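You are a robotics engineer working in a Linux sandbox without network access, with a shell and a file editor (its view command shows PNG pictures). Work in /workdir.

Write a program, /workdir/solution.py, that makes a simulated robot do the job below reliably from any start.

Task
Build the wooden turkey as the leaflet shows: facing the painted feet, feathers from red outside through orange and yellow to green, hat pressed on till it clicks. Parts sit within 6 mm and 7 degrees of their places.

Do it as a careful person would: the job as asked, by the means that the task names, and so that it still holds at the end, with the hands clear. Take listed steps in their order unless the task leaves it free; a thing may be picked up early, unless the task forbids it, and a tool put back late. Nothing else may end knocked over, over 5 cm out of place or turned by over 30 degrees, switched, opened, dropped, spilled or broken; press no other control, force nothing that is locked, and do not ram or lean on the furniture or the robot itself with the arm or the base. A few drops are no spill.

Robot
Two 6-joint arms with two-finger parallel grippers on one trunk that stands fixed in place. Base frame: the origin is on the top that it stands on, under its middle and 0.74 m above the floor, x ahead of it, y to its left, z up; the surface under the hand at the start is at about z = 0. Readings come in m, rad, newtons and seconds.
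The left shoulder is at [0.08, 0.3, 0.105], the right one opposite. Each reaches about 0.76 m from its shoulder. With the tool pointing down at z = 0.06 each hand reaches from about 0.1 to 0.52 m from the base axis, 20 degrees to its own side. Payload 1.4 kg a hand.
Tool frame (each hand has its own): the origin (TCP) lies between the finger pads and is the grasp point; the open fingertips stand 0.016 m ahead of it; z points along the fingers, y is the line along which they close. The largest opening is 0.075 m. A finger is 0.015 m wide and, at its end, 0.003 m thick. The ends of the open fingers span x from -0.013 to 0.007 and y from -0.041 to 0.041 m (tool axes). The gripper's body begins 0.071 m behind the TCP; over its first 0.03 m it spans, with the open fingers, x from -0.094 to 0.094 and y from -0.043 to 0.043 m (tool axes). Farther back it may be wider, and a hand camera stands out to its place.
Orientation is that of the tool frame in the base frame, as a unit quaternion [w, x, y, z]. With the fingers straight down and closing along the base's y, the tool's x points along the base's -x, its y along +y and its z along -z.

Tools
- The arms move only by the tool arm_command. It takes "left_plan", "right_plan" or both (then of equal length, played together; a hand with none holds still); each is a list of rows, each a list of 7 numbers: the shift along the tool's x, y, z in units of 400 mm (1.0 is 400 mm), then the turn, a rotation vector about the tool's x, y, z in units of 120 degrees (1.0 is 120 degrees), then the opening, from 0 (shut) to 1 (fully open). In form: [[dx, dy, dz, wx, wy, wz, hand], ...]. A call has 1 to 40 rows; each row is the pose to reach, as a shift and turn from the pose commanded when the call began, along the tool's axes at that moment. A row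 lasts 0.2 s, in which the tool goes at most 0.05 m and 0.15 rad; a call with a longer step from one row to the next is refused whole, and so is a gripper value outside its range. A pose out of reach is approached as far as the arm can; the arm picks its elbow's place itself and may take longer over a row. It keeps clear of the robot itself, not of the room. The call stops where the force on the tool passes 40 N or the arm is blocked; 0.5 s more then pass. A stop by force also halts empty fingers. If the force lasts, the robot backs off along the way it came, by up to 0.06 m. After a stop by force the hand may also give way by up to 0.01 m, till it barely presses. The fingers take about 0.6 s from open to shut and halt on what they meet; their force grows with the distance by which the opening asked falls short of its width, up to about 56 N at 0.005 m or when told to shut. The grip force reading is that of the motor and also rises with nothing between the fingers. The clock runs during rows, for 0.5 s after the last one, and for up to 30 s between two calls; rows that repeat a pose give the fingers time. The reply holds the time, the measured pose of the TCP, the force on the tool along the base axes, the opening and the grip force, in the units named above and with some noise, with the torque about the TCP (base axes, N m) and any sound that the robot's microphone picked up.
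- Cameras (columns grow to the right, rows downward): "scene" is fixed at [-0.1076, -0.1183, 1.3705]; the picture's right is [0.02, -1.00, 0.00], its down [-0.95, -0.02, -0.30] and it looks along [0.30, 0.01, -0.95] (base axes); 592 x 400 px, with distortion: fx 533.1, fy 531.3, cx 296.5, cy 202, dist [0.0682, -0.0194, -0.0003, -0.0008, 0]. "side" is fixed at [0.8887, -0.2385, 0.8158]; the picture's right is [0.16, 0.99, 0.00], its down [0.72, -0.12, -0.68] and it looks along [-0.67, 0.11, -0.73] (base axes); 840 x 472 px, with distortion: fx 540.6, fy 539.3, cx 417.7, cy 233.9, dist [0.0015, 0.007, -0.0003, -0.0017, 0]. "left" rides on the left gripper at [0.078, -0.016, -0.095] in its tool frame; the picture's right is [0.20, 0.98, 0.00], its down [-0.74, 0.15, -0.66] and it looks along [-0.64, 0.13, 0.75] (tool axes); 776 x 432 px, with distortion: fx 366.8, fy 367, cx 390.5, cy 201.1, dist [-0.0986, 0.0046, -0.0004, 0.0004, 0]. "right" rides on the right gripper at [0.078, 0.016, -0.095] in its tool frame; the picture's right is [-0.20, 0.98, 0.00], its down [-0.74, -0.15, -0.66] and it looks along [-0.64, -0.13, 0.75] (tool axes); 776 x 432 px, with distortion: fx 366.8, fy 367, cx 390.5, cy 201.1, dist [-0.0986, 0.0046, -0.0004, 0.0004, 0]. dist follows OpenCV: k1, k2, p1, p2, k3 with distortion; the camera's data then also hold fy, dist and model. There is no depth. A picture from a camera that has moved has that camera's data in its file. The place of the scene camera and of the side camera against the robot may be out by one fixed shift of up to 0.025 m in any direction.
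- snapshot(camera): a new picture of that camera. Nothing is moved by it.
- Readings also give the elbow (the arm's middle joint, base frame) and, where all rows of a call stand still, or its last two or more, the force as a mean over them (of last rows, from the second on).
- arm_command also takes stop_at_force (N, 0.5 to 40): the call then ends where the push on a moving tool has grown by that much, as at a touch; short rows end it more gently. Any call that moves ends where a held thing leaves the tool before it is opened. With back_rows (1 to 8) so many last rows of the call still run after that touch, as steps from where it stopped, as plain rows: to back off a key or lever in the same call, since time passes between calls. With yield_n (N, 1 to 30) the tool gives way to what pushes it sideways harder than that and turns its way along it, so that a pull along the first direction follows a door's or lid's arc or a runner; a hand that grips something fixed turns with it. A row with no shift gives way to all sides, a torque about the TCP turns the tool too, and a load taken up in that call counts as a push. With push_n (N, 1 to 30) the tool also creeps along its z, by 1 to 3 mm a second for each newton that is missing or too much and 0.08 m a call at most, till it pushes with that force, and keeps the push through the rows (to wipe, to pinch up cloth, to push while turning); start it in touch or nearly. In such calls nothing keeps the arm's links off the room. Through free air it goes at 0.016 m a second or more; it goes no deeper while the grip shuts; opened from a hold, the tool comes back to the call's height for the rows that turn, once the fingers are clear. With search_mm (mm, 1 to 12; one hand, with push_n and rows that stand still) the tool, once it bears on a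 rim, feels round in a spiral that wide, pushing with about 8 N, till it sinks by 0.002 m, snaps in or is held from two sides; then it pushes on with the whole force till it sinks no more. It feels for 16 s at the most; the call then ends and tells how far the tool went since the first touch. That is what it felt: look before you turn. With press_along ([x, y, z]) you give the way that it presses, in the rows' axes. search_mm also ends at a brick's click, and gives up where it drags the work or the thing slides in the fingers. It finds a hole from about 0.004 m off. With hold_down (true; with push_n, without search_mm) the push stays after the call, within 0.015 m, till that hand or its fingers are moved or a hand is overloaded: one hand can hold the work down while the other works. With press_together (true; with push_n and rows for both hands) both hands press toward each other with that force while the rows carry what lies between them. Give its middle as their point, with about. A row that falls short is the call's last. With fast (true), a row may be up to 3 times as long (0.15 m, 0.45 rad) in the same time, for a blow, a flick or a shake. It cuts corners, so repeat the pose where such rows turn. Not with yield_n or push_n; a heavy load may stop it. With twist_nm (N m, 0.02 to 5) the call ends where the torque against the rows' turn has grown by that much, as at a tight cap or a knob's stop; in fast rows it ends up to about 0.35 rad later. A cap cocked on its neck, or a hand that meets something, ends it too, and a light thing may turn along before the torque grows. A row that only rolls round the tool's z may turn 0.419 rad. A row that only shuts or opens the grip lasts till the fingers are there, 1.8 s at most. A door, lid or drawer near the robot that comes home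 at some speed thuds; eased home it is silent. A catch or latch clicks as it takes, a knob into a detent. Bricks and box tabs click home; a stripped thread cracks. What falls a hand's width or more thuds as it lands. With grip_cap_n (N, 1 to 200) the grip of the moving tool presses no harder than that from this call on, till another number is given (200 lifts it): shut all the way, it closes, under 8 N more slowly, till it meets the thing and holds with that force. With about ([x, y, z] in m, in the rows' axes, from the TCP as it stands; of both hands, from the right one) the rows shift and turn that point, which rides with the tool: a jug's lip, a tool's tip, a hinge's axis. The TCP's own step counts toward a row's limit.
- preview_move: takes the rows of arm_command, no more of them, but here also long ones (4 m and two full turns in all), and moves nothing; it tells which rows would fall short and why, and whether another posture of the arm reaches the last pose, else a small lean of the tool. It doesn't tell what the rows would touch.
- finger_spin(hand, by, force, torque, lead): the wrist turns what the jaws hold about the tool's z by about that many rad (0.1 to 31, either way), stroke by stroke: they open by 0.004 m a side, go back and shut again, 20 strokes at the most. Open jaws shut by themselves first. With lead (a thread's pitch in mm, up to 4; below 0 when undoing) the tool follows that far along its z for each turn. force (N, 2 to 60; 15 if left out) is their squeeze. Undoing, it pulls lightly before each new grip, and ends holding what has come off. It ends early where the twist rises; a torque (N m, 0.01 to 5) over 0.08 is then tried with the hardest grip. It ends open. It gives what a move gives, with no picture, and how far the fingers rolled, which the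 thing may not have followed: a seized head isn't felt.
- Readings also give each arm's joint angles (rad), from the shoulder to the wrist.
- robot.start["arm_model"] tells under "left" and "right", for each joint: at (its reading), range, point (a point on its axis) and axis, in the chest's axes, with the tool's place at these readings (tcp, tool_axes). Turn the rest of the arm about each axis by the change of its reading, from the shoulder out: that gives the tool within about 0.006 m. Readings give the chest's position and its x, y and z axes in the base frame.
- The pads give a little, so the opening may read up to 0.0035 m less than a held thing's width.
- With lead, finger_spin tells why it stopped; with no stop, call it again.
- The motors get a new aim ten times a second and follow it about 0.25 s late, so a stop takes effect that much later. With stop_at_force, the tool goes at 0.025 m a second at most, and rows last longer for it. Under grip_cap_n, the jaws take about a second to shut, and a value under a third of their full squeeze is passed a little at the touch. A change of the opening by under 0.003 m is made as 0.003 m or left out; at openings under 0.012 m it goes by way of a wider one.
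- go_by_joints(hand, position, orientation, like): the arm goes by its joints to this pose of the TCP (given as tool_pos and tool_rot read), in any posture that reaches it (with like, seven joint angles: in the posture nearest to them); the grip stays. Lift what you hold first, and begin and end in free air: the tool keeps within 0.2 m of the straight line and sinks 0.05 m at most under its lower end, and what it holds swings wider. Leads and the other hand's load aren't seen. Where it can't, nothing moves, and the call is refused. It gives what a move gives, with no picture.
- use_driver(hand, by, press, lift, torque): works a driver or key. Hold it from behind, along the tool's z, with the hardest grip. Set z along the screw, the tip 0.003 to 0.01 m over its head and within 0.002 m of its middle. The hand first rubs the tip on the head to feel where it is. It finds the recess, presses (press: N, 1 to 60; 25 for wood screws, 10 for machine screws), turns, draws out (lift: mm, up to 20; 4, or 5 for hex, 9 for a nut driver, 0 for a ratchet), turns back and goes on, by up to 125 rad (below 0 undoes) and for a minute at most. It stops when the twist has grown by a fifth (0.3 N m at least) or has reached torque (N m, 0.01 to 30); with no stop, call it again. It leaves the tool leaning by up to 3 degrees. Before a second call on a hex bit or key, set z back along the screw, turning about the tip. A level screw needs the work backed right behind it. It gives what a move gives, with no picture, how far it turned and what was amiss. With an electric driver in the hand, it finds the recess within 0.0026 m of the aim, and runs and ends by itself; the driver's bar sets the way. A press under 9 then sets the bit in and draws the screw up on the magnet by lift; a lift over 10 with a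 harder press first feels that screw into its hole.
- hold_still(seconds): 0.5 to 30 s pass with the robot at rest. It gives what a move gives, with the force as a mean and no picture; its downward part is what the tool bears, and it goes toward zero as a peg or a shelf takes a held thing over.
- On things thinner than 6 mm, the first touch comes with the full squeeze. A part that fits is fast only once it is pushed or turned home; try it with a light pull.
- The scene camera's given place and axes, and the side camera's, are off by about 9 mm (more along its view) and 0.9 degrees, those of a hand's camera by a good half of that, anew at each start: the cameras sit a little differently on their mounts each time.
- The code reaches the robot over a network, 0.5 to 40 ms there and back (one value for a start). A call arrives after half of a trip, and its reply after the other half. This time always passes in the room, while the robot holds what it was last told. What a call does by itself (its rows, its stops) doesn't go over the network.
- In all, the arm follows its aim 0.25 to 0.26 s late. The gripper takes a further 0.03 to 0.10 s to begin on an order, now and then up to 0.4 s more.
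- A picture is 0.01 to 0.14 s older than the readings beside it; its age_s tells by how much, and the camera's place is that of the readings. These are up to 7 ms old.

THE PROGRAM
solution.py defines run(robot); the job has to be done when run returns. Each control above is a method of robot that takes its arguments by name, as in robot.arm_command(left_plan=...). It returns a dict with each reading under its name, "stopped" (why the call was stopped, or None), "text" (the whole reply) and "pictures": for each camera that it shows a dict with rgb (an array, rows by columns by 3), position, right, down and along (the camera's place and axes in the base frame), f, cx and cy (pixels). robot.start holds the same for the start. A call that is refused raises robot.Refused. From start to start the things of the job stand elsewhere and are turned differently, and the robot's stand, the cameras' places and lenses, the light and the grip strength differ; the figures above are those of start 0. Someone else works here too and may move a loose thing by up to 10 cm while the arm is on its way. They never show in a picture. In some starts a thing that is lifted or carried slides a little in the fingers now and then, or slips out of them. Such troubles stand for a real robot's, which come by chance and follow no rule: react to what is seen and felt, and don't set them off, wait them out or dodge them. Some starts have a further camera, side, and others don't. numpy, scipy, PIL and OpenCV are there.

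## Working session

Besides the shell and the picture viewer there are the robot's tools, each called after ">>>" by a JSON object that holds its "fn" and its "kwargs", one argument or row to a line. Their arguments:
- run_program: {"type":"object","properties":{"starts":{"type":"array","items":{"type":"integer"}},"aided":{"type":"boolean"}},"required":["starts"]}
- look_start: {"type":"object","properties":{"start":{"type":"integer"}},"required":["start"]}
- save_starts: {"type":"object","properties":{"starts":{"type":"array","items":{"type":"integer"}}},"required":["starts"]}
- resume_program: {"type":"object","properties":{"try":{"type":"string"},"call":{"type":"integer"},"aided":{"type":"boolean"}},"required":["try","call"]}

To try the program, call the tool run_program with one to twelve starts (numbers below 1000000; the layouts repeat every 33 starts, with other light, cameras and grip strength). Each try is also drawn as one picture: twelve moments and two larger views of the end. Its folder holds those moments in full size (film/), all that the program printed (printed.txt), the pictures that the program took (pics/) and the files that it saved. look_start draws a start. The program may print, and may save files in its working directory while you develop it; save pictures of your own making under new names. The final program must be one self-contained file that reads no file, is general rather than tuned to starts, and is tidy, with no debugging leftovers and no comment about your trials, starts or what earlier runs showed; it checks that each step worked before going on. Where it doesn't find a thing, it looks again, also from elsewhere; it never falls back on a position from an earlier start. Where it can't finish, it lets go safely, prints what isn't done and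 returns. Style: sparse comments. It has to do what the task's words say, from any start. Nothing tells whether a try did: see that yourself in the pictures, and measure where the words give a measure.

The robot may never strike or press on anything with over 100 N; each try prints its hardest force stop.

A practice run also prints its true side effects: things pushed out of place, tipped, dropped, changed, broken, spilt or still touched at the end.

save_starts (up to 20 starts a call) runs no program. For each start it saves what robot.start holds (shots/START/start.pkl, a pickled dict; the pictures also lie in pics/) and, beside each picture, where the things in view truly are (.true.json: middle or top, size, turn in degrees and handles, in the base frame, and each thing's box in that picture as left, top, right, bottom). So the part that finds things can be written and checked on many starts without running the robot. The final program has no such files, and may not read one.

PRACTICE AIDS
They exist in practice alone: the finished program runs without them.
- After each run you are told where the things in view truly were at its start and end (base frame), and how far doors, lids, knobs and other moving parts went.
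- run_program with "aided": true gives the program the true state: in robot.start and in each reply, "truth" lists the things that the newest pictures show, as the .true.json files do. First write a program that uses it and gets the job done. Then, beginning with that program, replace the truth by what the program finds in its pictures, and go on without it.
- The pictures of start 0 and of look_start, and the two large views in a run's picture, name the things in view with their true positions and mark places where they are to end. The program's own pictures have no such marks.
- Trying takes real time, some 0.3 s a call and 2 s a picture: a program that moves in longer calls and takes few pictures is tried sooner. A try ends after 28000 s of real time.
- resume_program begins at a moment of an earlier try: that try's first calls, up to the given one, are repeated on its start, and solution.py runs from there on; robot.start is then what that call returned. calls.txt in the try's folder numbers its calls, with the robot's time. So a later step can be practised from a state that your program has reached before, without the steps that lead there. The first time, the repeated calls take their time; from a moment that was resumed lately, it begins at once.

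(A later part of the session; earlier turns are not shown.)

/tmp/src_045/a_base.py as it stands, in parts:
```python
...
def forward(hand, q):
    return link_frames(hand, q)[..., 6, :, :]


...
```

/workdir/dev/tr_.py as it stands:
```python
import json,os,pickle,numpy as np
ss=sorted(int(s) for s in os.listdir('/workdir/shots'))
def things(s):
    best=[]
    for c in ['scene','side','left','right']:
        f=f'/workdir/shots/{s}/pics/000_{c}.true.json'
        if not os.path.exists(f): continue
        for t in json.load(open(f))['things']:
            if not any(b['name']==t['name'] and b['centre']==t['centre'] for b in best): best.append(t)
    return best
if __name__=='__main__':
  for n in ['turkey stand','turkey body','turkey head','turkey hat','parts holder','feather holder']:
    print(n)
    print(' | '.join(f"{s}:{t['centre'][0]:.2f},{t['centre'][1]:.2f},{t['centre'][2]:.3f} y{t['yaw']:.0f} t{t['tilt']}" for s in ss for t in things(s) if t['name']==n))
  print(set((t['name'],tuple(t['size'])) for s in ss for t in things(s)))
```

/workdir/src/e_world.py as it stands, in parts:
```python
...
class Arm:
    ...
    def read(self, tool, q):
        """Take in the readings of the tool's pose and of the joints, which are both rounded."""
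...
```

```bash
cd /workdir; cat dev/sim.py; cat dev/dbg.py
```

```text
"""kinematic dry run of the whole job on true layouts"""
import os,sys; os.chdir('/tmp'); sys.path.insert(0,'/workdir/dev')
from p1 import *
from k_job import *
import traceback
np.set_printoptions(precision=1,suppress=True,linewidth=250)
class R:
    class Refused(Exception): pass
class Fake(Builder):
    def __init__(s,n):
        s.robot=R(); R.start=pickle.load(open(f'/workdir/shots/{n}/start.pkl','rb')); Builder.__init__(s,s.robot)
        s.world=true_world(n); s.arms=s.world.arms; s.steps=build_steps(s.world); s.notes=[]; s.rows=0; s.line=head(n,s.world); s.n=n
        s.world.named('head')[0].face_votes=1
    def look(s,camera,only=None): s.seen={t:True for t in s.world.things}
    def scan(s,v): pass
    def know_aim(s,h): pass
    def relax(s,h): pass
    def press(s,*a): s.clicked=True
    def set_fingers(s,h,w):
        a=s.arms[h]; a.width=w if w else s.closing.grasp.width-0.001
    def close_on(s,t,h): s.closing=h; super().close_on(t,h)
    def follow(s,hand,legs,pace,touching=False):
        a=s.arms[hand]; Q=np.concatenate(legs); s.rows+=sweep(np.diff(Q,axis=0)).sum()
        sp=Space(s.world,hand); o=clearance(slackened(a.shapes(Q))[8:],slackened(sp.other.shapes()),0.1).min()
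        if o<0.02: s.notes.append(f'[arms {o*1000:.0f} {traceback.extract_stack()[-3].name}]'+(f' {hand} {np.degrees(Q[-1]).round()} other {np.degrees(sp.other.angles()).round()} {s.line[-6:]}\n' if os.environ.get('V') else ''))
        for _ in range(3): a.read(forward(hand,q:=Q[-1]-a.bend(a.torques)-a.slack),q)
    def hand_over(s,t,m): s.line+='>'; super().hand_over(t,m)
    def carry_out(s,st):
        s.line+=' '+st.name[:2]
        try: super().carry_out(st)
        except Mishap as e:
            s.line+='!'; s.notes.append(f'{st.name}: {e} in {[f.name for f in traceback.extract_tb(e.__traceback__)[2:]]}'); raise
    def travel(s,hand,goal):
        try: super().travel(hand,goal)
        except Mishap:
            from dbg import Pk
            Pk(open(f'/tmp/nofree_{s.n}_{len(s.notes)}.pkl','wb')).dump((s.world,hand,goal)); raise
if __name__=='__main__':
  import builtins; P=print
  for n in map(int,sys.argv[1:]):
    b=Fake(n); t0=time.time(); builtins.print=lambda *a,**k:None
    try: b.build(); b.finish()
    except Exception: b.notes.append(traceback.format_exc())
    P(b.line,'OPEN' if b.open_steps() else '',f'{time.time()-t0:.0f}s sweep {b.rows:.0f}',*dict.fromkeys(b.notes),flush=True)
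"""dev-only wrappers: logging, overlays, recording"""
import sys; sys.path.insert(0,'/workdir/src'); sys.path.insert(0,'/workdir/dev')
from k_job import *
import k_job,pickle,time,os,traceback,functools
from dv import overlay,compare,tname
np.set_printoptions(precision=1,suppress=True,linewidth=250)
LOG=open('log.txt','a')
def log(*a): print(*a,file=LOG,flush=True)
class Rob:
    def __init__(s,robot,n=0): s.r=robot; s.start=robot.start; s.Refused=robot.Refused; s.n=n; s.rec=[]; s.t0=time.time(); s.spent=0; s.truth=robot.start.get('truth')
    def __getattr__(s,name):
        f=getattr(s.r,name)
        def call(**kw):
            t=time.time(); s.n+=1
            try: out=f(**kw)
            except s.Refused as e: log('  REFUSED',s.n,name,str(e)[:400]); s.rec.append((s.n,name,kw,e.args)); raise
            s.spent+=time.time()-t
            if name=='preview_move':
                if 'every row' not in out['text']: log('  PREVIEW',out['text'][:300])
            elif name!='snapshot':
                extra=[l for l in out['text'].split('\n') if not l.startswith(('stops so far','left_','right_','chest','t:','left joints allow','right joints allow'))]
                if out['stopped'] or extra: log('  REPLY',s.n,out['stopped'],'|',' / '.join(extra)[:400])
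            rec=dict(out)
            if name=='snapshot': rec['pictures']={c:dict(p,rgb=cv2.imencode('.png',p['rgb'])[1]) for c,p in out['pictures'].items()}
            else: rec.pop('pictures',None)
            s.rec.append((s.n,name,kw,rec))
            if name=='snapshot' and out.get('truth'): s.truth=out['truth']
            return out
        return call
class Dbg(Builder):
    pics=True
    def look(s,camera,*a,**k):
        s.world.last={}
        old={t:(t.parent,t.local,t.found) for t in s.world.things}
        v=super().look(camera,*a,**k); n=s.robot.n
        for t,(p,T,f) in old.items():
            if f and p is t.parent and not isinstance(p,Thing) and t.name!='leaflet' and s.surveyed and strayed(T,t.local,t,4 if p else 6,6 if t.name!='hat' else 900): log(f'  SHIFT {n} {t.name} {"in hand" if p else "on table"}',(apply(t.local,t.shape.middle)-apply(T,t.shape.middle))*1000,f'{math.degrees(gap(T,t.local)[1]):.0f}deg')
        log(f'  look {n} {camera}',' '.join(f"{t.name}{'+' if r else '-' if r is False else '?'}{s.world.last[t]}" for t,r in s.seen.items() if s.world.last.get(t) and (not r or isinstance(t.parent,Arm) or s.world.last[t].count('(')>1 and int(s.world.last[t][1:].split('/')[0])<62)),f'[{sum(bool(r) for r in s.seen.values())} seen]')
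        if s.pics: cv2.imwrite(f'v{n:04d}_{camera}.jpg',overlay(s.world,v,1.5),[1,80])
        return v
    def carry_out(s,step):
        log(f'=== step {s.steps.index(step)} {step.name} call {s.robot.n} t={s.reply["t"]} real {time.time()-s.robot.t0:.0f}'); s.save(f'{s.robot.n}')
        try: return super().carry_out(step)
        except (Mishap,s.robot.Refused) as e: log('!!! MISHAP call',s.robot.n,e); raise
        except Exception: log(traceback.format_exc()); raise
    def recover(s,trouble=None):
        log(f' > recover call {s.robot.n}',[(t.name,t.misses,t.found) for t in s.world.things if t.misses or not t.found]); s.save(f'{s.robot.n}r')
        try: return super().recover(trouble)
        except (Mishap,s.robot.Refused) as e: log('!!! MISHAP in recover call',s.robot.n,e); raise
        except Exception: log(traceback.format_exc()); raise
    def save(s,tag):
        r=s.robot; s.robot=None; rep=s.reply; s.reply={k:v for k,v in rep.items() if k!='pictures'}
        pickle.dump(s,open(f'state_{tag}.pkl','wb'),protocol=5) if False else Pk(open(f'state_{tag}.pkl','wb')).dump(s); s.robot=r; s.reply=rep
REG={}
for n,k in KINDS.items():
    REG['k'+n]=k; REG['s'+n]=k.shape
IDS={id(v):k for k,v in REG.items()}
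class Pk(pickle.Pickler):
    def persistent_id(s,o): return IDS.get(id(o))
class Un(pickle.Unpickler):
    def persistent_load(s,k): return REG[k]
def hd(h): return f'{h.hand} at {h.grasp.pose[:3,3]*1000} z{(h.grasp.pose[:3,2]*10).round()} w{h.grasp.width*1000:.0f} open{h.opening*1000:.0f} cost{h.cost:.1f}'
def traced(name,fmt):
    f=getattr(Builder,name,None)
    if f is None: return
    def g(s,*a,**k):
        log(f' > {name} call {s.robot.n}',fmt(s,*a,**k)); return f(s,*a,**k)
    setattr(Dbg,name,g)
traced('pick',lambda s,t,h:f'{t.name} {t.middle()*1000} {hd(h)} {t.tints if t.name in FEATHERS else ""}')
traced('hand_over',lambda s,t,m:f'{t.name} to {hd(m.taker)} site {m.site[:3,3]*1000}')
traced('seat',lambda s,st,h:f'{st.name} {hd(h)}')
traced('hunt',lambda s,*a:str([t.name for t in s.world.things if not t.found]))
traced('confirm',lambda s,ts,*a,**k:str([t.name for t in ts]))
traced('press',lambda s,h,l,f:f'{f} F {s.reply.get(h+"_wrist_force")}')
for n in ('set_down','measure_in_hand','nudge','let_go','finish','overview','retrace'): traced(n,lambda s,*a,**k:'')
_tip=Seating.tip
def tip(s):
    o=_tip(s); b=s.builder; thing=s.thing
    R=(inv(s.step.pose())@thing.pose())[:3,:3]; R=min((R@t[:3,:3] for t in thing.kind.turns),key=lambda r:-np.trace(r))
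    log(f'    tip call {b.robot.n}',o*1000,'rot',np.degrees(rotvec(R)),'sd',np.sqrt(np.diag(s.tip_doubt()))*1000,'F',b.reply.get(s.hand+'_wrist_force'))
    return o
Seating.tip=tip
_ch=Seating.call_helper
def call_helper(s): log(f' > helper_view call {s.builder.robot.n}'); _ch(s)
Seating.call_helper=call_helper
_sr=Builder.set_right
def set_right(s,step):
    if step.part() and not s.done(step): log(f'!!! MISHAP set_right {step.name} call {s.robot.n} standout {step.part().standout()*1000:.1f}')
    _sr(s,step)
Dbg.set_right=set_right
def shortfall(s,hand,goal,axis):
    o=Builder.shortfall(s,hand,goal,axis); log(f'    shortfall call {s.robot.n} {o*1000:.1f} F',s.reply.get(hand+'_wrist_force')); return o
Dbg.shortfall=shortfall
_fit=World.fit
def fit(s,view,thing):
    f=_fit(s,view,thing)
    if not hasattr(s,'last'): s.last={}
    if f.size>=10: s.last[thing]=s.last.get(thing,'')+f'({f.support*100:.0f}/{f.painted*100:.0f},{f.size:.0f},s{f.stray:.0f},x{f.surprise:.0f})'
    return f
World.fit=fit
_find=Finder.find
def find(s,thing,*a,**k):
    old=thing.middle() if thing.found else None; r=_find(s,thing,*a,**k)
    if r and (old is not None or s.view.name in HANDS or getattr(s.world,'surveyed',0)): log(f'  FOUND {thing.name} in {s.view.name} at',thing.middle()*1000,'z',thing.pose()[:3,2],'in',getattr(thing.parent,'name',None),'was',None if old is None else old*1000)
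    return r
Finder.find=find
_cf=World.check_face
def check_face(s,view,head):
    v=head.face_votes; T=head.pose(); _cf(s,view,head)
    if gap(T,head.pose())[1]>1: log('    face FLIPPED')
    elif head.face_votes<v: log('    face vote AGAINST',head.face_votes)
World.check_face=check_face
_so=World.sort_feathers
def sort_feathers(s):
    n=[t.name for t in s.things]; _so(s)
    if n!=[t.name for t in s.things]: log('  RENAMED',[(a,t.name,t.found,t.tints) for a,t in zip(n,s.things) if a!=t.name])
World.sort_feathers=sort_feathers
def report(b,truth):
    out,W=compare(b.world,truth)
    log('missing',[t.name for t in b.world.things if not t.found],' '.join(f'{t.name}{e[0]}{e[1]:.1f},{e[2]:.1f}' for t,e in out.items() if np.abs(e[0]).max()>2.5 or abs(e[1])>3 or abs(e[2])>3))
def dump(b): pickle.dump(dict(start=b.robot.start,rec=b.robot.rec),open('rec.pkl','wb'))
def load(run,call):
    import glob
    b=Un(open((glob.glob(f'/workdir/runs/{run}/state_{call}.pkl')+glob.glob(f'/workdir/runs/{run}*/state_{call}.pkl'))[0],'rb')).load()
    b.surveyed=True; w=b.world; w.__dict__.setdefault('boards',w.things[:3]); w.__dict__.setdefault('phantoms',[]); w.__dict__.setdefault('bumps',{h:[] for h in HANDS})
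    for t in b.world.things: t.__dict__.setdefault('looks',0); t.__dict__.setdefault('ill_fitting',False)
    return b
def resume(robot,run,call):
    b=load(run,call); b.robot=Rob(robot,int(str(call).rstrip('r')))
    if run<'033': b.lead={h:np.array([-FRICTION,FRICTION]) for h in HANDS}
    return b
_sf=World.see_fingers
def see_fingers(s,view,arm):
    before=inv(s.cameras[view.name].pose())@arm.pose(); f=_sf(s,view,arm)
    if f.size: log(f'    fingers {arm.hand} in {view.name} ({f.support*100:.0f}/{f.painted*100:.0f},{f.size:.0f},s{f.stray:.0f},x{f.surprise:.0f}) moved',unstep(inv(before)@inv(s.cameras[view.name].pose())@arm.pose())*1000)
    return f
World.see_fingers=see_fingers
def follow(s,hand,legs,pace,touching=False):
    arm=s.arms[hand]; todo=getattr(s,'drops',None)
    if todo and arm.held and pace>0.012 and s.steps.index(s.open_steps()[0]) in todo:
        todo.remove(s.steps.index(s.open_steps()[0])); Q=np.concatenate(legs); k=max(2,int(len(Q)*np.random.uniform(0,0.9)))
        Builder.follow(s,hand,[Q[:k]],pace); log(f'  DROPPING {arm.held.name} call {s.robot.n} at',arm.held.middle()*1000)
        s.set_fingers(hand,arm.width+0.03); s.send(hand,[s.aim[hand]]*2); s.set_fingers(hand,0)
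    return Builder.follow(s,hand,legs,pace,touching)
Dbg.follow=follow
def whole(robot,state=None,limit=None,drop=0):
    b=resume(robot,*state) if state else Dbg(Rob(robot))
    try:
        if not state:
            try: b.survey()
            except (Mishap,robot.Refused) as e: log('!!! MISHAP in survey',e)
            log('survey done; missing',[t.name for t in b.world.things if not t.found]); b.world.surveyed=1
        elif str(state[1]).endswith('r'):
            try: b.recover()
            except Mishap: pass
        if limit: b.steps=b.steps[:limit]
        b.drops={k for k in range(1,13) if np.random.rand()<drop}
        b.build()
        while drop and b.open_steps() and b.open_steps()[0].name not in('tail','body'):
            st=b.open_steps()[0]; log('!!! MISHAP GIVEN UP',st.name); print('GIVEN UP',st.name); b.steps.remove(st); b.drops=set(); b.build()
        b.finish()
    except Exception: log(traceback.format_exc())
    for s in b.steps:
        t=s.part()
        if t: log('END',s.name,f'{np.linalg.norm(t.middle()-apply(s.pose(),t.shape.middle))*1000:.1f}mm {math.degrees(min(gap(t.local@u,s.socket)[1] for u in t.kind.turns)):.1f}deg')
        else: log('END',s.name,'NOT DONE')
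    for s in b.steps: s.__dict__.pop('part',None)
    b.save(f'{b.robot.n}'); dump(b); log('time',round(time.time()-b.robot.t0),round(b.robot.spent),b.robot.n,b.reply['t'],'click',b.clicked)
def picture(run,call):
    import glob
    rec=pickle.load(open(glob.glob(f'/workdir/runs/{run}*/rec.pkl')[0],'rb'))['rec']
    n,name,kw,out=next(r for r in rec if r[0]==call); c=kw['camera']; p=out['pictures'][c]
    return c,dict(p,rgb=cv2.imdecode(p['rgb'],1))
```

```bash
cd /workdir; grep -n "looks" src/*.py dev/p1.py; sed -n 1,60p dev/p1.py | grep -n "true_world" -A25 | head -50
```

```text
src/e_world.py:169:        self.forget_looks()
src/e_world.py:187:    def forget_looks(self):
src/e_world.py:188:        self.looks, self.face_votes, self.tints, self.ill_fitting = 0, 0, np.zeros(len(FEATHERS)), False
src/e_world.py:294:        thing.looks += view.name in HANDS and fit.size > 60
src/f_find.py:107:        inside = [t.socket for t in self.world.known() if t.parent is holder and t.looks and not t.misses]
src/f_find.py:196:        thing.forget_looks()
src/g_space.py:43:        sides = np.concatenate([apply(t.pose(), t.shape.corners)[:, 1] for t in world.known() if t.looks and not t.parent] + [[0.345, -0.8]])
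src/j_seek.py:72:            if thing.kind.grasps and not thing.parent and not thing.looks:
src/k_job.py:362:            self.confirm([t for t in self.spares(step) if not t.parent and t.looks < 2 or t.name == "head" and not t.face_votes], 1)
4:def true_world(s):
5-    S=pickle.load(open(f'/workdir/shots/{s}/start.pkl','rb')); w=World(S); T=tr_.things(s)
6-    for u in T:
7-        t=[t for t in w.named(tname(u)) if not t.found][0]
8-        R=rot(Z*rad(u['yaw']))
9-        if u['tilt']>30: R=R@rot(X*rad(-90 if t.name=='head' and u['tilt']>88 else u['tilt']))
10-        t.reset(None,pose(u['centre'],R)@pose(-t.shape.middle),spread(1,1)); t.found=True
11-    if not w.named('rack')[0].found:
12-        t=w.named('rack')[0]; t.reset(None,w.named('tail')[0].pose()@inv(at(-40,75,26)),spread(1,1)); t.found=True
13-    if not w.named('quiver')[0].found:
14-        t=w.named('quiver')[0]; g=w.named('green')[0].pose(); t.reset(None,g@inv(at(-54,-42,21)),spread(1,1)); t.found=True
15-    if not w.named('leaflet')[0].found:
16-        t=w.named('leaflet')[0]; c=w.named('stand')[0].middle(); t.reset(None,pose([max(0.6,c[0]+0.27),c[1],0],rot(-Z*rad(90))),spread(1,1)); t.found=True
17-    for t in w.things:
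18-        if t.name in('tail','wing'): t.rebase(w.named('rack')[0]); t.socket=t.local
19-        if t.name in FEATHERS: t.rebase(w.named('quiver')[0]); t.socket=t.local
20-    for h,a in w.arms.items(): a.read(forward(h,PARKED),PARKED)
21-    return w
22-def head(s,w):
23-    st=w.named('stand')[0].pose(); return f'{s:2d} ({st[0,3]:.2f},{st[1,3]:.2f},{math.degrees(math.atan2(st[1,0],st[0,0])):4.0f})'
24-if __name__=='__main__':
25-  for s in map(int,sys.argv[1:]) if len(sys.argv)>1 else tr_.ss:
26:    w=true_world(s); t0=time.time(); line=head(s,w); placed=[]
27-    for st in build_steps(w):
28-        t=[t for t in w.named(st.name) if t not in placed][0]
29-        site=Site(t,st.pose(),True,True); out=[]
30-        for h in HANDS:
31-            hs=holds(w,site,h,t.kind.grasps); out.append(f'{len(hs)}'+(f'/{hs[0].cost:.1f}' if hs else ''))
32-        line+=f' {st.name[:2]}:'+(','.join(out) if out!=['0','0'] else 'NONE')
33-        t.reset(st.owner,st.socket,t.play()); placed.append(t)
34-    print(line,f'{time.time()-t0:.0f}s',flush=True)
```

```bash
cd /workdir; cat src/e_world.py
```

```text
from d_vision import *

# ---------------------------------------------------------------- what is believed of the world

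STATES = 220
FLEX = np.array([0, 2, 2, 8, 8, 8]) / 1000
DRIFT = np.array([2, 1.5, 1.5, 3, 3, 4]) / 1000
BACKLASH = 0.003


class Belief:
    """A Kalman filter over the errors of the arms, the cameras and the things."""

    def __init__(self):
        self.P, self.parts, self.used = np.zeros((STATES, STATES)), [], 0

    def allot(self, owner, cov):
        slot = slice(self.used, self.used + len(cov))
        self.used, self.P[slot, slot] = slot.stop, cov
        self.parts.append(owner)
        return slot

    def relative(self, base, node):
        """The pose of node in base, and the step in its own axes per change of the state."""
        T = node.pose()
        return inv(base.pose()) @ T, adjoint(inv(T)) @ (node.slope() - base.slope())

    def doubt(self, base, node):
        J = self.relative(base, node)[1]
        return J @ self.P @ J.T

    def update(self, base, node, measured, H, pull=0):
        """Take in that node stands at the measured pose in base, with information H."""
        total = np.zeros(STATES)
        for _ in range(3):
            T, J = self.relative(base, node)
            PJ = self.P @ J.T
            gain = PJ @ np.linalg.inv(np.eye(6) + H @ J @ PJ)
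            change = gain @ (H @ (unstep(inv(T) @ measured) + J @ total) + pull) - total
            for part in self.parts:
                part.correct(change[part.slot])
            total += change
            if np.abs(change).max() < 0.004:
                break
        self.P -= gain @ H @ PJ.T
        self.P = (self.P + self.P.T) / 2


class Node:
    """A pose that is known up to a small step, relative to a parent."""

    def __init__(self, belief, parent, local, cov):
        self.belief, self.parent, self.local = belief, parent, local
        self.slot = belief.allot(self, cov)

    def pose(self):
        return self.local if self.parent is None else self.parent.pose() @ self.local

    def slope(self):
        J = np.zeros((6, STATES)) if self.parent is None else self.parent.slope()
        J[:, self.slot] = adjoint(self.pose())
        return J

    def correct(self, change):
        self.local = self.local @ step(change)

    def loosen(self, cov):
        self.belief.P[self.slot, self.slot] += cov

    def reset(self, parent, local, cov):
        self.parent, self.local = parent, local
        self.belief.P[self.slot] = self.belief.P[:, self.slot] = 0
        self.loosen(cov)

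    def rebase(self, parent, relabel=np.eye(4)):
        """Hang the node on another parent where it is, perhaps with its axes turned by a symmetry."""
        T, J = self.belief.relative(parent, self)
        F = np.eye(STATES)
        F[self.slot] = adjoint(inv(relabel)) @ J
        self.belief.P = F @ self.belief.P @ F.T
        self.parent, self.local = parent, T @ relabel
        for part in self.belief.parts:
            if isinstance(part, Thing) and part.parent is self:
                part.local, part.socket = inv(relabel) @ part.local, inv(relabel) @ part.socket


class Arm:
    """An arm's tool frame, from its readings and what is learnt of their errors."""

    def __init__(self, belief, hand):
        self.hand, self.belief = hand, belief
        self.foot = Node(belief, None, pose(FOOT[hand]), spread(12, 0.9))
        self.errors = np.concatenate([np.zeros(6), FLEX, np.zeros(6)])
        self.slot = belief.allot(self, np.diag(np.concatenate([[0.025] * 3, [0.045] * 3, 0.5 * FLEX, DRIFT]) ** 2))
        self.q, self.slack, self.torques = None, np.zeros(6), np.zeros(6)
        self.width, self.held, self.grasp, self.cached = OPENING, None, None, None

    def base(self):
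        return self.foot.local @ pose(-FOOT[self.hand])

    def emptied(self):
        return self.held is not None and self.width < 0.002

    def read(self, tool, q):
        """Take in the readings of the tool's pose and of the joints, which are both rounded."""
        frames = link_frames(self.hand, q)
        weights = 0.0004 / np.array([0.0001] * 3 + [0.001] * 3)
        J = weights[:, None] * adjoint(inv(frames[6])) @ joint_twists(frames)
        q = q + np.linalg.solve(np.eye(6) + J.T @ J, J.T @ (weights * unstep(inv(frames[6]) @ tool)))
        moved = q - (q if self.q is None else self.q)
        self.q, self.cached = q, None
        self.torques = gravity_torques(link_frames(self.hand, q), self.held.kind.mass if self.held else 0)
        self.slack = self.slack_after(moved, self.torques)
        keep = np.exp(-np.abs(moved) / 0.15 - np.abs(moved).max() / 0.5)
        drift, P = np.arange(self.slot.stop - 6, self.slot.stop), self.belief.P
        self.errors[12:] *= keep
        P[drift] *= keep[:, None]
        P[:, drift] *= keep
        P[drift, drift] += (1 - keep ** 2) * DRIFT ** 2

    def slack_after(self, moved, torques):
        return np.where(np.abs(torques) > 0.05, np.sign(torques) * BACKLASH, np.clip(self.slack - moved, -BACKLASH, BACKLASH))

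    def bend(self, torques):
        return self.errors[:6] + self.errors[6:12] * torques + self.errors[12:]

    def angles(self):
        """The joints' true angles."""
        return self.q + self.bend(self.torques) + self.slack

    def frames(self, angles=None):
        if angles is not None:
            return self.base() @ link_frames(self.hand, angles)
        if self.cached is None:
            self.cached = self.frames(self.angles())
        return self.cached

    def pose(self):
        return self.frames()[6]

    def slope(self):
        J, twists = self.foot.slope(), joint_twists(self.frames())
        J[:, self.slot] = np.hstack([twists, twists * self.torques, twists])
        return J

    def correct(self, change):
        self.errors += change
        self.cached = None

    def loosen(self):
        drift = np.arange(self.slot.stop - 6, self.slot.stop)
        self.belief.P[drift, drift] += (1.5 * DRIFT) ** 2

    def solve(self, T):
        """True joint angles for tool poses, and their room to the ends of both the joints and their readings."""
        q, room = inverse(self.hand, inv(self.base()) @ T)
        reading = q - self.errors[:6]
        return q, np.minimum(room, np.minimum(reading - Q_LOW, Q_HIGH - reading).min(-1))

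    def shapes(self, angles=None):
        return arm_shapes(self.hand, self.frames(angles), self.width)


class Thing(Node):
    def __init__(self, belief, name):
        super().__init__(belief, None, np.eye(4), spread(0, 0))
        self.call(name)
        self.found, self.misses, self.socket = False, 0, None
        self.forget_looks()

    def call(self, name):
        self.name, self.kind, self.shape = name, KINDS[name], KINDS[name].shape

    def stand_in(self, holder, socket):
        self.socket = socket
        self.reset(holder, socket, self.play())

    def standout(self):
        """How far the part stands above its socket's floor."""
        return (inv(self.socket) @ self.local)[2, 3]

    def mislay(self, T):
        """The thing has to be found anew; it may be near T."""
        self.reset(None, T, spread(0, 0))
        self.found = False

    def forget_looks(self):
        self.looks, self.face_votes, self.tints, self.ill_fitting = 0, 0, np.zeros(len(FEATHERS)), False

    def chain(self):
        """The thing and those that it stands in."""
        return [self] + (self.parent.chain() if isinstance(self.parent, Thing) else [])

    def known(self):
        return all(t.found for t in self.chain())

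    def middle(self):
        return apply(self.pose(), self.shape.middle)

    def level_spread(self, T, mm, degrees, tilt=None):
        """Covariance of a slide and a turn on a level top, for the thing at T."""
        tilt = tilt or (self.kind.wobble if self.kind.grasps else 0.1)
        A = adjoint(inv(T) @ pose(apply(T, self.shape.middle)))
        return A @ spread(np.array([mm, mm, max(0.3, 0.2 * tilt)]), np.array([tilt, tilt, degrees])) @ A.T

    def play(self):
        """Covariance of the part's pose in a socket."""
        lean = np.array([1.0, 0.5, 0.4] if self.kind.mass > 0.1 else [2.0, 2.5, 2.5])
        A = adjoint(pose(-Z * self.kind.tenon / 2))
        return A @ spread(0.3, lean) @ A.T

    def leeway(self):
        """How far the thing may have been nudged or have slid unnoticed."""
        if self.parent is None:
            return self.level_spread(self.pose(), 8, 6)
        if isinstance(self.parent, Arm):
            A = adjoint(inv(self.local))
            return A @ spread(np.array([4, 0.3, 4]), np.array([0.7, 8, 0.7])) @ A.T
        return 2 * self.play() + spread(np.array([0, 0, 1.5]), np.array([0, 4 * (self.name == "body"), 0]))


class World:
    def __init__(self, start):
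        self.rng = np.random.default_rng(0)
        self.belief = belief = Belief()
        self.ground = Node(belief, None, np.eye(4), spread(0, 0))
        self.arms = {hand: Arm(belief, hand) for hand in HANDS}
        self.things = [Thing(belief, name) for name in
                       ("stand", "rack", "quiver", "leaflet", "tail", "body", "wing", "wing", "head", "hat", "green") + FEATHERS[:3] * 2]
        self.boards, self.cameras, self.balance = self.things[:3], {}, {}
        self.failed_poses, self.phantoms, self.bumps = [], [], {hand: [] for hand in HANDS}
        self.take_readings(start)
        for name, picture in start["pictures"].items():
            self.balance[name] = np.array([0.05, 0.05, 4.8, 1]) * 0.1
            view = View(name, picture, self.balance[name])
            if name not in HANDS:
                self.cameras[name] = Node(belief, None, view.given, spread(np.array([12, 12, 16]), 0.9))
                continue
            mount = inv(forward(name, self.arms[name].q)) @ view.given
            self.cameras[name] = Node(belief, self.arms[name], mount, spread(np.array([3.5, 3.5, 5]), 0.4))
            self.see_fingers(view, self.arms[name])

    def named(self, name):
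        return [t for t in self.things if t.name == name]

    def ill_fame(self, hand, T):
        """A cost for a pose of the tool like those at which something went wrong."""
        gaps = [gap(T, U) for h, U in self.failed_poses if h == hand]
        return sum(0.8 * math.exp(-(distance / 0.04) ** 2 - (angle / 0.5) ** 2) for distance, angle in gaps)

    def take_readings(self, reply):
        for hand, arm in self.arms.items():
            R = Rotation.from_quat(np.roll(reply[hand + "_tool_rot"], -1)).as_matrix()
            arm.read(pose(reply[hand + "_tool_pos"], R), joints_of(hand, reply[hand + "_joint angles"]))
            arm.width = reply[hand + "_gripper_width"]

    def view_of(self, name, picture):
        return View(name, picture, self.balance[name])

    def known(self):
        return [t for t in self.things if t.known()]

    def scene(self, name, without=None, C=None):
        """All that is known to be there, as shapes with poses in a camera; without a thing, or an arm's fingers."""
        C = inv(self.cameras[name].pose() if C is None else C)
        shapes = [(t.shape, t.pose()) for t in self.known() if t is not without] + [(POLE, np.eye(4))]
        for hand, arm in self.arms.items():
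            shapes += [(s, T) for s, T in arm.shapes()[6 * (arm is without):] if hand != name or s is not CAMERA[hand]]
            shapes.append((FOOT_SHAPE, arm.foot.local))
        return [(s, C @ T) for s, T in shapes]

    def see_fingers(self, view, arm):
        """A hand's own fingers tell how its camera sits, the other hand's how the two arms stand to each other."""
        camera = self.cameras[view.name]
        T, J = self.belief.relative(camera, arm)
        fit = Fit(view, both_fingers(round(arm.width, 3)), T, J @ self.belief.P @ J.T, self.scene(view.name, arm), self.rng)
        if fit.good(0.5) and fit.surprise < 30:
            self.take_in(camera, arm, fit, spread(0.5, 0.2))
        return fit

    def take_in(self, camera, node, fit, floor):
        soften = np.linalg.inv(np.eye(6) + fit.information @ floor)
        self.belief.update(camera, node, fit.pose, soften @ fit.information, soften @ fit.pull)

    def fit(self, view, thing):
        T, J = self.belief.relative(self.cameras[view.name], thing)
        return Fit(view, thing.shape, T, J @ self.belief.P @ J.T + spread(0.15, 0.1), self.scene(view.name, thing), self.rng)

    def accept(self, view, thing, fit):
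        self.take_in(self.cameras[view.name], thing, fit, spread(0.12, 0.12))
        if isinstance(thing.parent, Thing) and thing.standout() < -0.002:
            thing.stand_in(thing.parent, thing.socket)
        thing.misses, thing.ill_fitting = 0, False
        thing.looks += view.name in HANDS and fit.size > 60
        if thing.name == "head":
            self.check_face(view, thing)
        self.note_tints(view, thing, fit)
        return True

    def note_tints(self, view, thing, fit):
        if thing.name in FEATHERS and view.name in HANDS:
            outline = fit.outline
            inner = (outline.pixels(fit.pose) - 2.5 * outline.normal)[outline.hits & ~outline.marks]
            thing.tints += [view.read(view.layer(PAINTS.index(paint)), inner).sum() if len(inner) else 0 for paint in FEATHERS]

    def check_face(self, view, head):
        """The head's outline is the same from both sides; its pale eyes tell which is the face."""
        T, scene = inv(self.cameras[view.name].pose()) @ head.pose(), self.scene(view.name)
        for side in SIDES:
            P = apply(T @ face(7.9 * side), np.column_stack([np.vstack([EYE_WHITES, CHEEKS]), np.zeros(len(EYE_WHITES) + len(CHEEKS))]) / 1000)
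            facing, px = -side * T[:3, 1] @ unit(P[0]), view.pixel(P)
            shown = view.inside(px) & (cast(P / P[:, 2:], scene)[0] > P[:, 2] - 0.002)
            eyes, cheeks = (w[s] for w, s in zip(*(np.split(a, [len(EYE_WHITES)]) for a in (view.read(view.warmth, px), shown))))
            if facing < 0.35 or P[0, 2] < 0.03 or facing * view.f[0] / P[0, 2] < 600 or len(eyes) < 8 or len(cheeks) < 3:
                continue
            share = eyes.mean() / max(np.median(cheeks), 0.01)
            if np.median(cheeks) > 0.3 and not 0.62 < share < 0.85:
                head.face_votes = min(head.face_votes + (1 if (share < 0.7) == (side < 0) else -1), 4)
        if head.face_votes < 0:
            parent, head.face_votes = head.parent, 1
            head.rebase(parent or self.ground, HALF_TURN)
            head.parent = parent

    def sort_feathers(self):
        """Name the feathers by the colours that they have shown from close by."""
        feathers = [t for t in self.things if t.name in FEATHERS]
        names = [t.name for t in feathers]
        merit = [[t.tints[FEATHERS.index(n)] / (t.tints.sum() + 20) + 0.1 * (n == t.name) if t.found else 0 for n in names] for t in feathers]
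        for i, j in zip(*linear_sum_assignment(merit, maximize=True)):
            feathers[i].call(names[j])

    def track_closely(self, view, thing):
        fit = self.fit(view, thing)
        return fit.good(0.78) and fit.surprise < 16 and self.accept(view, thing, fit)

    def track_widely(self, view, thing, seen):
        """Look for a thing where it should be and around there. True: seen, False: missed, None: cannot tell."""
        fit, saved = self.fit(view, thing), self.belief.P.copy()
        for loose in thing.chain():
            if seen.get(loose):
                break
            loose.loosen(loose.leeway())
        second = self.fit(view, thing)
        better = second.support > fit.support + 0.1 and second.support * second.size > 1.08 * fit.support * fit.size + 4
        if second.good(0.65) and (better or fit.good() and fit.surprise > 25):
            return self.accept(view, thing, second)
        self.belief.P = saved
        if fit.good():
            return self.accept(view, thing, fit)
        if fit.support > 0.8 and fit.stray < 4:
            self.note_tints(view, thing, fit)
        thing.ill_fitting = fit.size > 80
        if fit.absent() and second.support < 0.6:
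            thing.misses += 1
            return False
        return None

    def observe(self, view, only=None):
        """Track the things in view, those first that show most. The boards go ahead, as one feather passes for the next."""
        if view.name in HANDS and gap(*(arm.pose() for arm in self.arms.values()))[0] < 0.25:
            self.see_fingers(view, self.arms[other_hand(view.name)])
        C = inv(self.cameras[view.name].pose())
        sizes = {t: Outline(view, t.shape, C @ t.pose(), self.scene(view.name, t)).weight.sum()
                 for t in self.known() if (t.name != "leaflet" if only is None else t in only)}
        things = sorted((t for t in sizes if sizes[t] >= 10), key=lambda t: -sizes[t] * (4 if t in self.boards else 1))
        seen = {t: self.track_closely(view, t) for t in things}
        standing = [t for t in things if not isinstance(t.parent, Arm)]
        if view.name in HANDS and standing and not any(seen[t] for t in standing):
            self.arms[view.name].loosen()
        for thing in things:
            seen[thing] = seen[thing] or self.track_widely(view, thing, seen)
        return {t: seen.get(t) for t in self.things}
```

```bash
cd /workdir; python3 - <<'E'
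s=open('dev/p1.py').read()
s=s.replace("    for h,a in w.arms.items(): a.read(forward(h,PARKED),PARKED)\n","    for h,a in w.arms.items(): a.read(forward(h,PARKED),PARKED)\n    for t in w.things: t.looks=int(t.name!='leaflet')*2\n")
open('dev/p1.py','w').write(s)
E
cd dev; (OMP_NUM_THREADS=1 OPENBLAS_NUM_THREADS=1 python3 sim.py 0 6 &  OMP_NUM_THREADS=1 OPENBLAS_NUM_THREADS=1 python3 sim.py 5 2; wait); cd ..; dev/stub
```

```text
 5 (0.34,-0.22,-177) ta bo wi wi>> he> ha re>> re>> or or ye ye gr  38s sweep 71
 0 (0.33,-0.11, 173) ta bo wi wi>> he ha re>> re or or ye ye gr  44s sweep 68
 6 (0.36,-0.16, 128) ta bo wi wi>> he ha re re or or ye ye gr  30s sweep 60
 2 (0.37,-0.12,   2) ta bo wi>> wi he> ha re re>> or or ye ye gr  52s sweep 68
```

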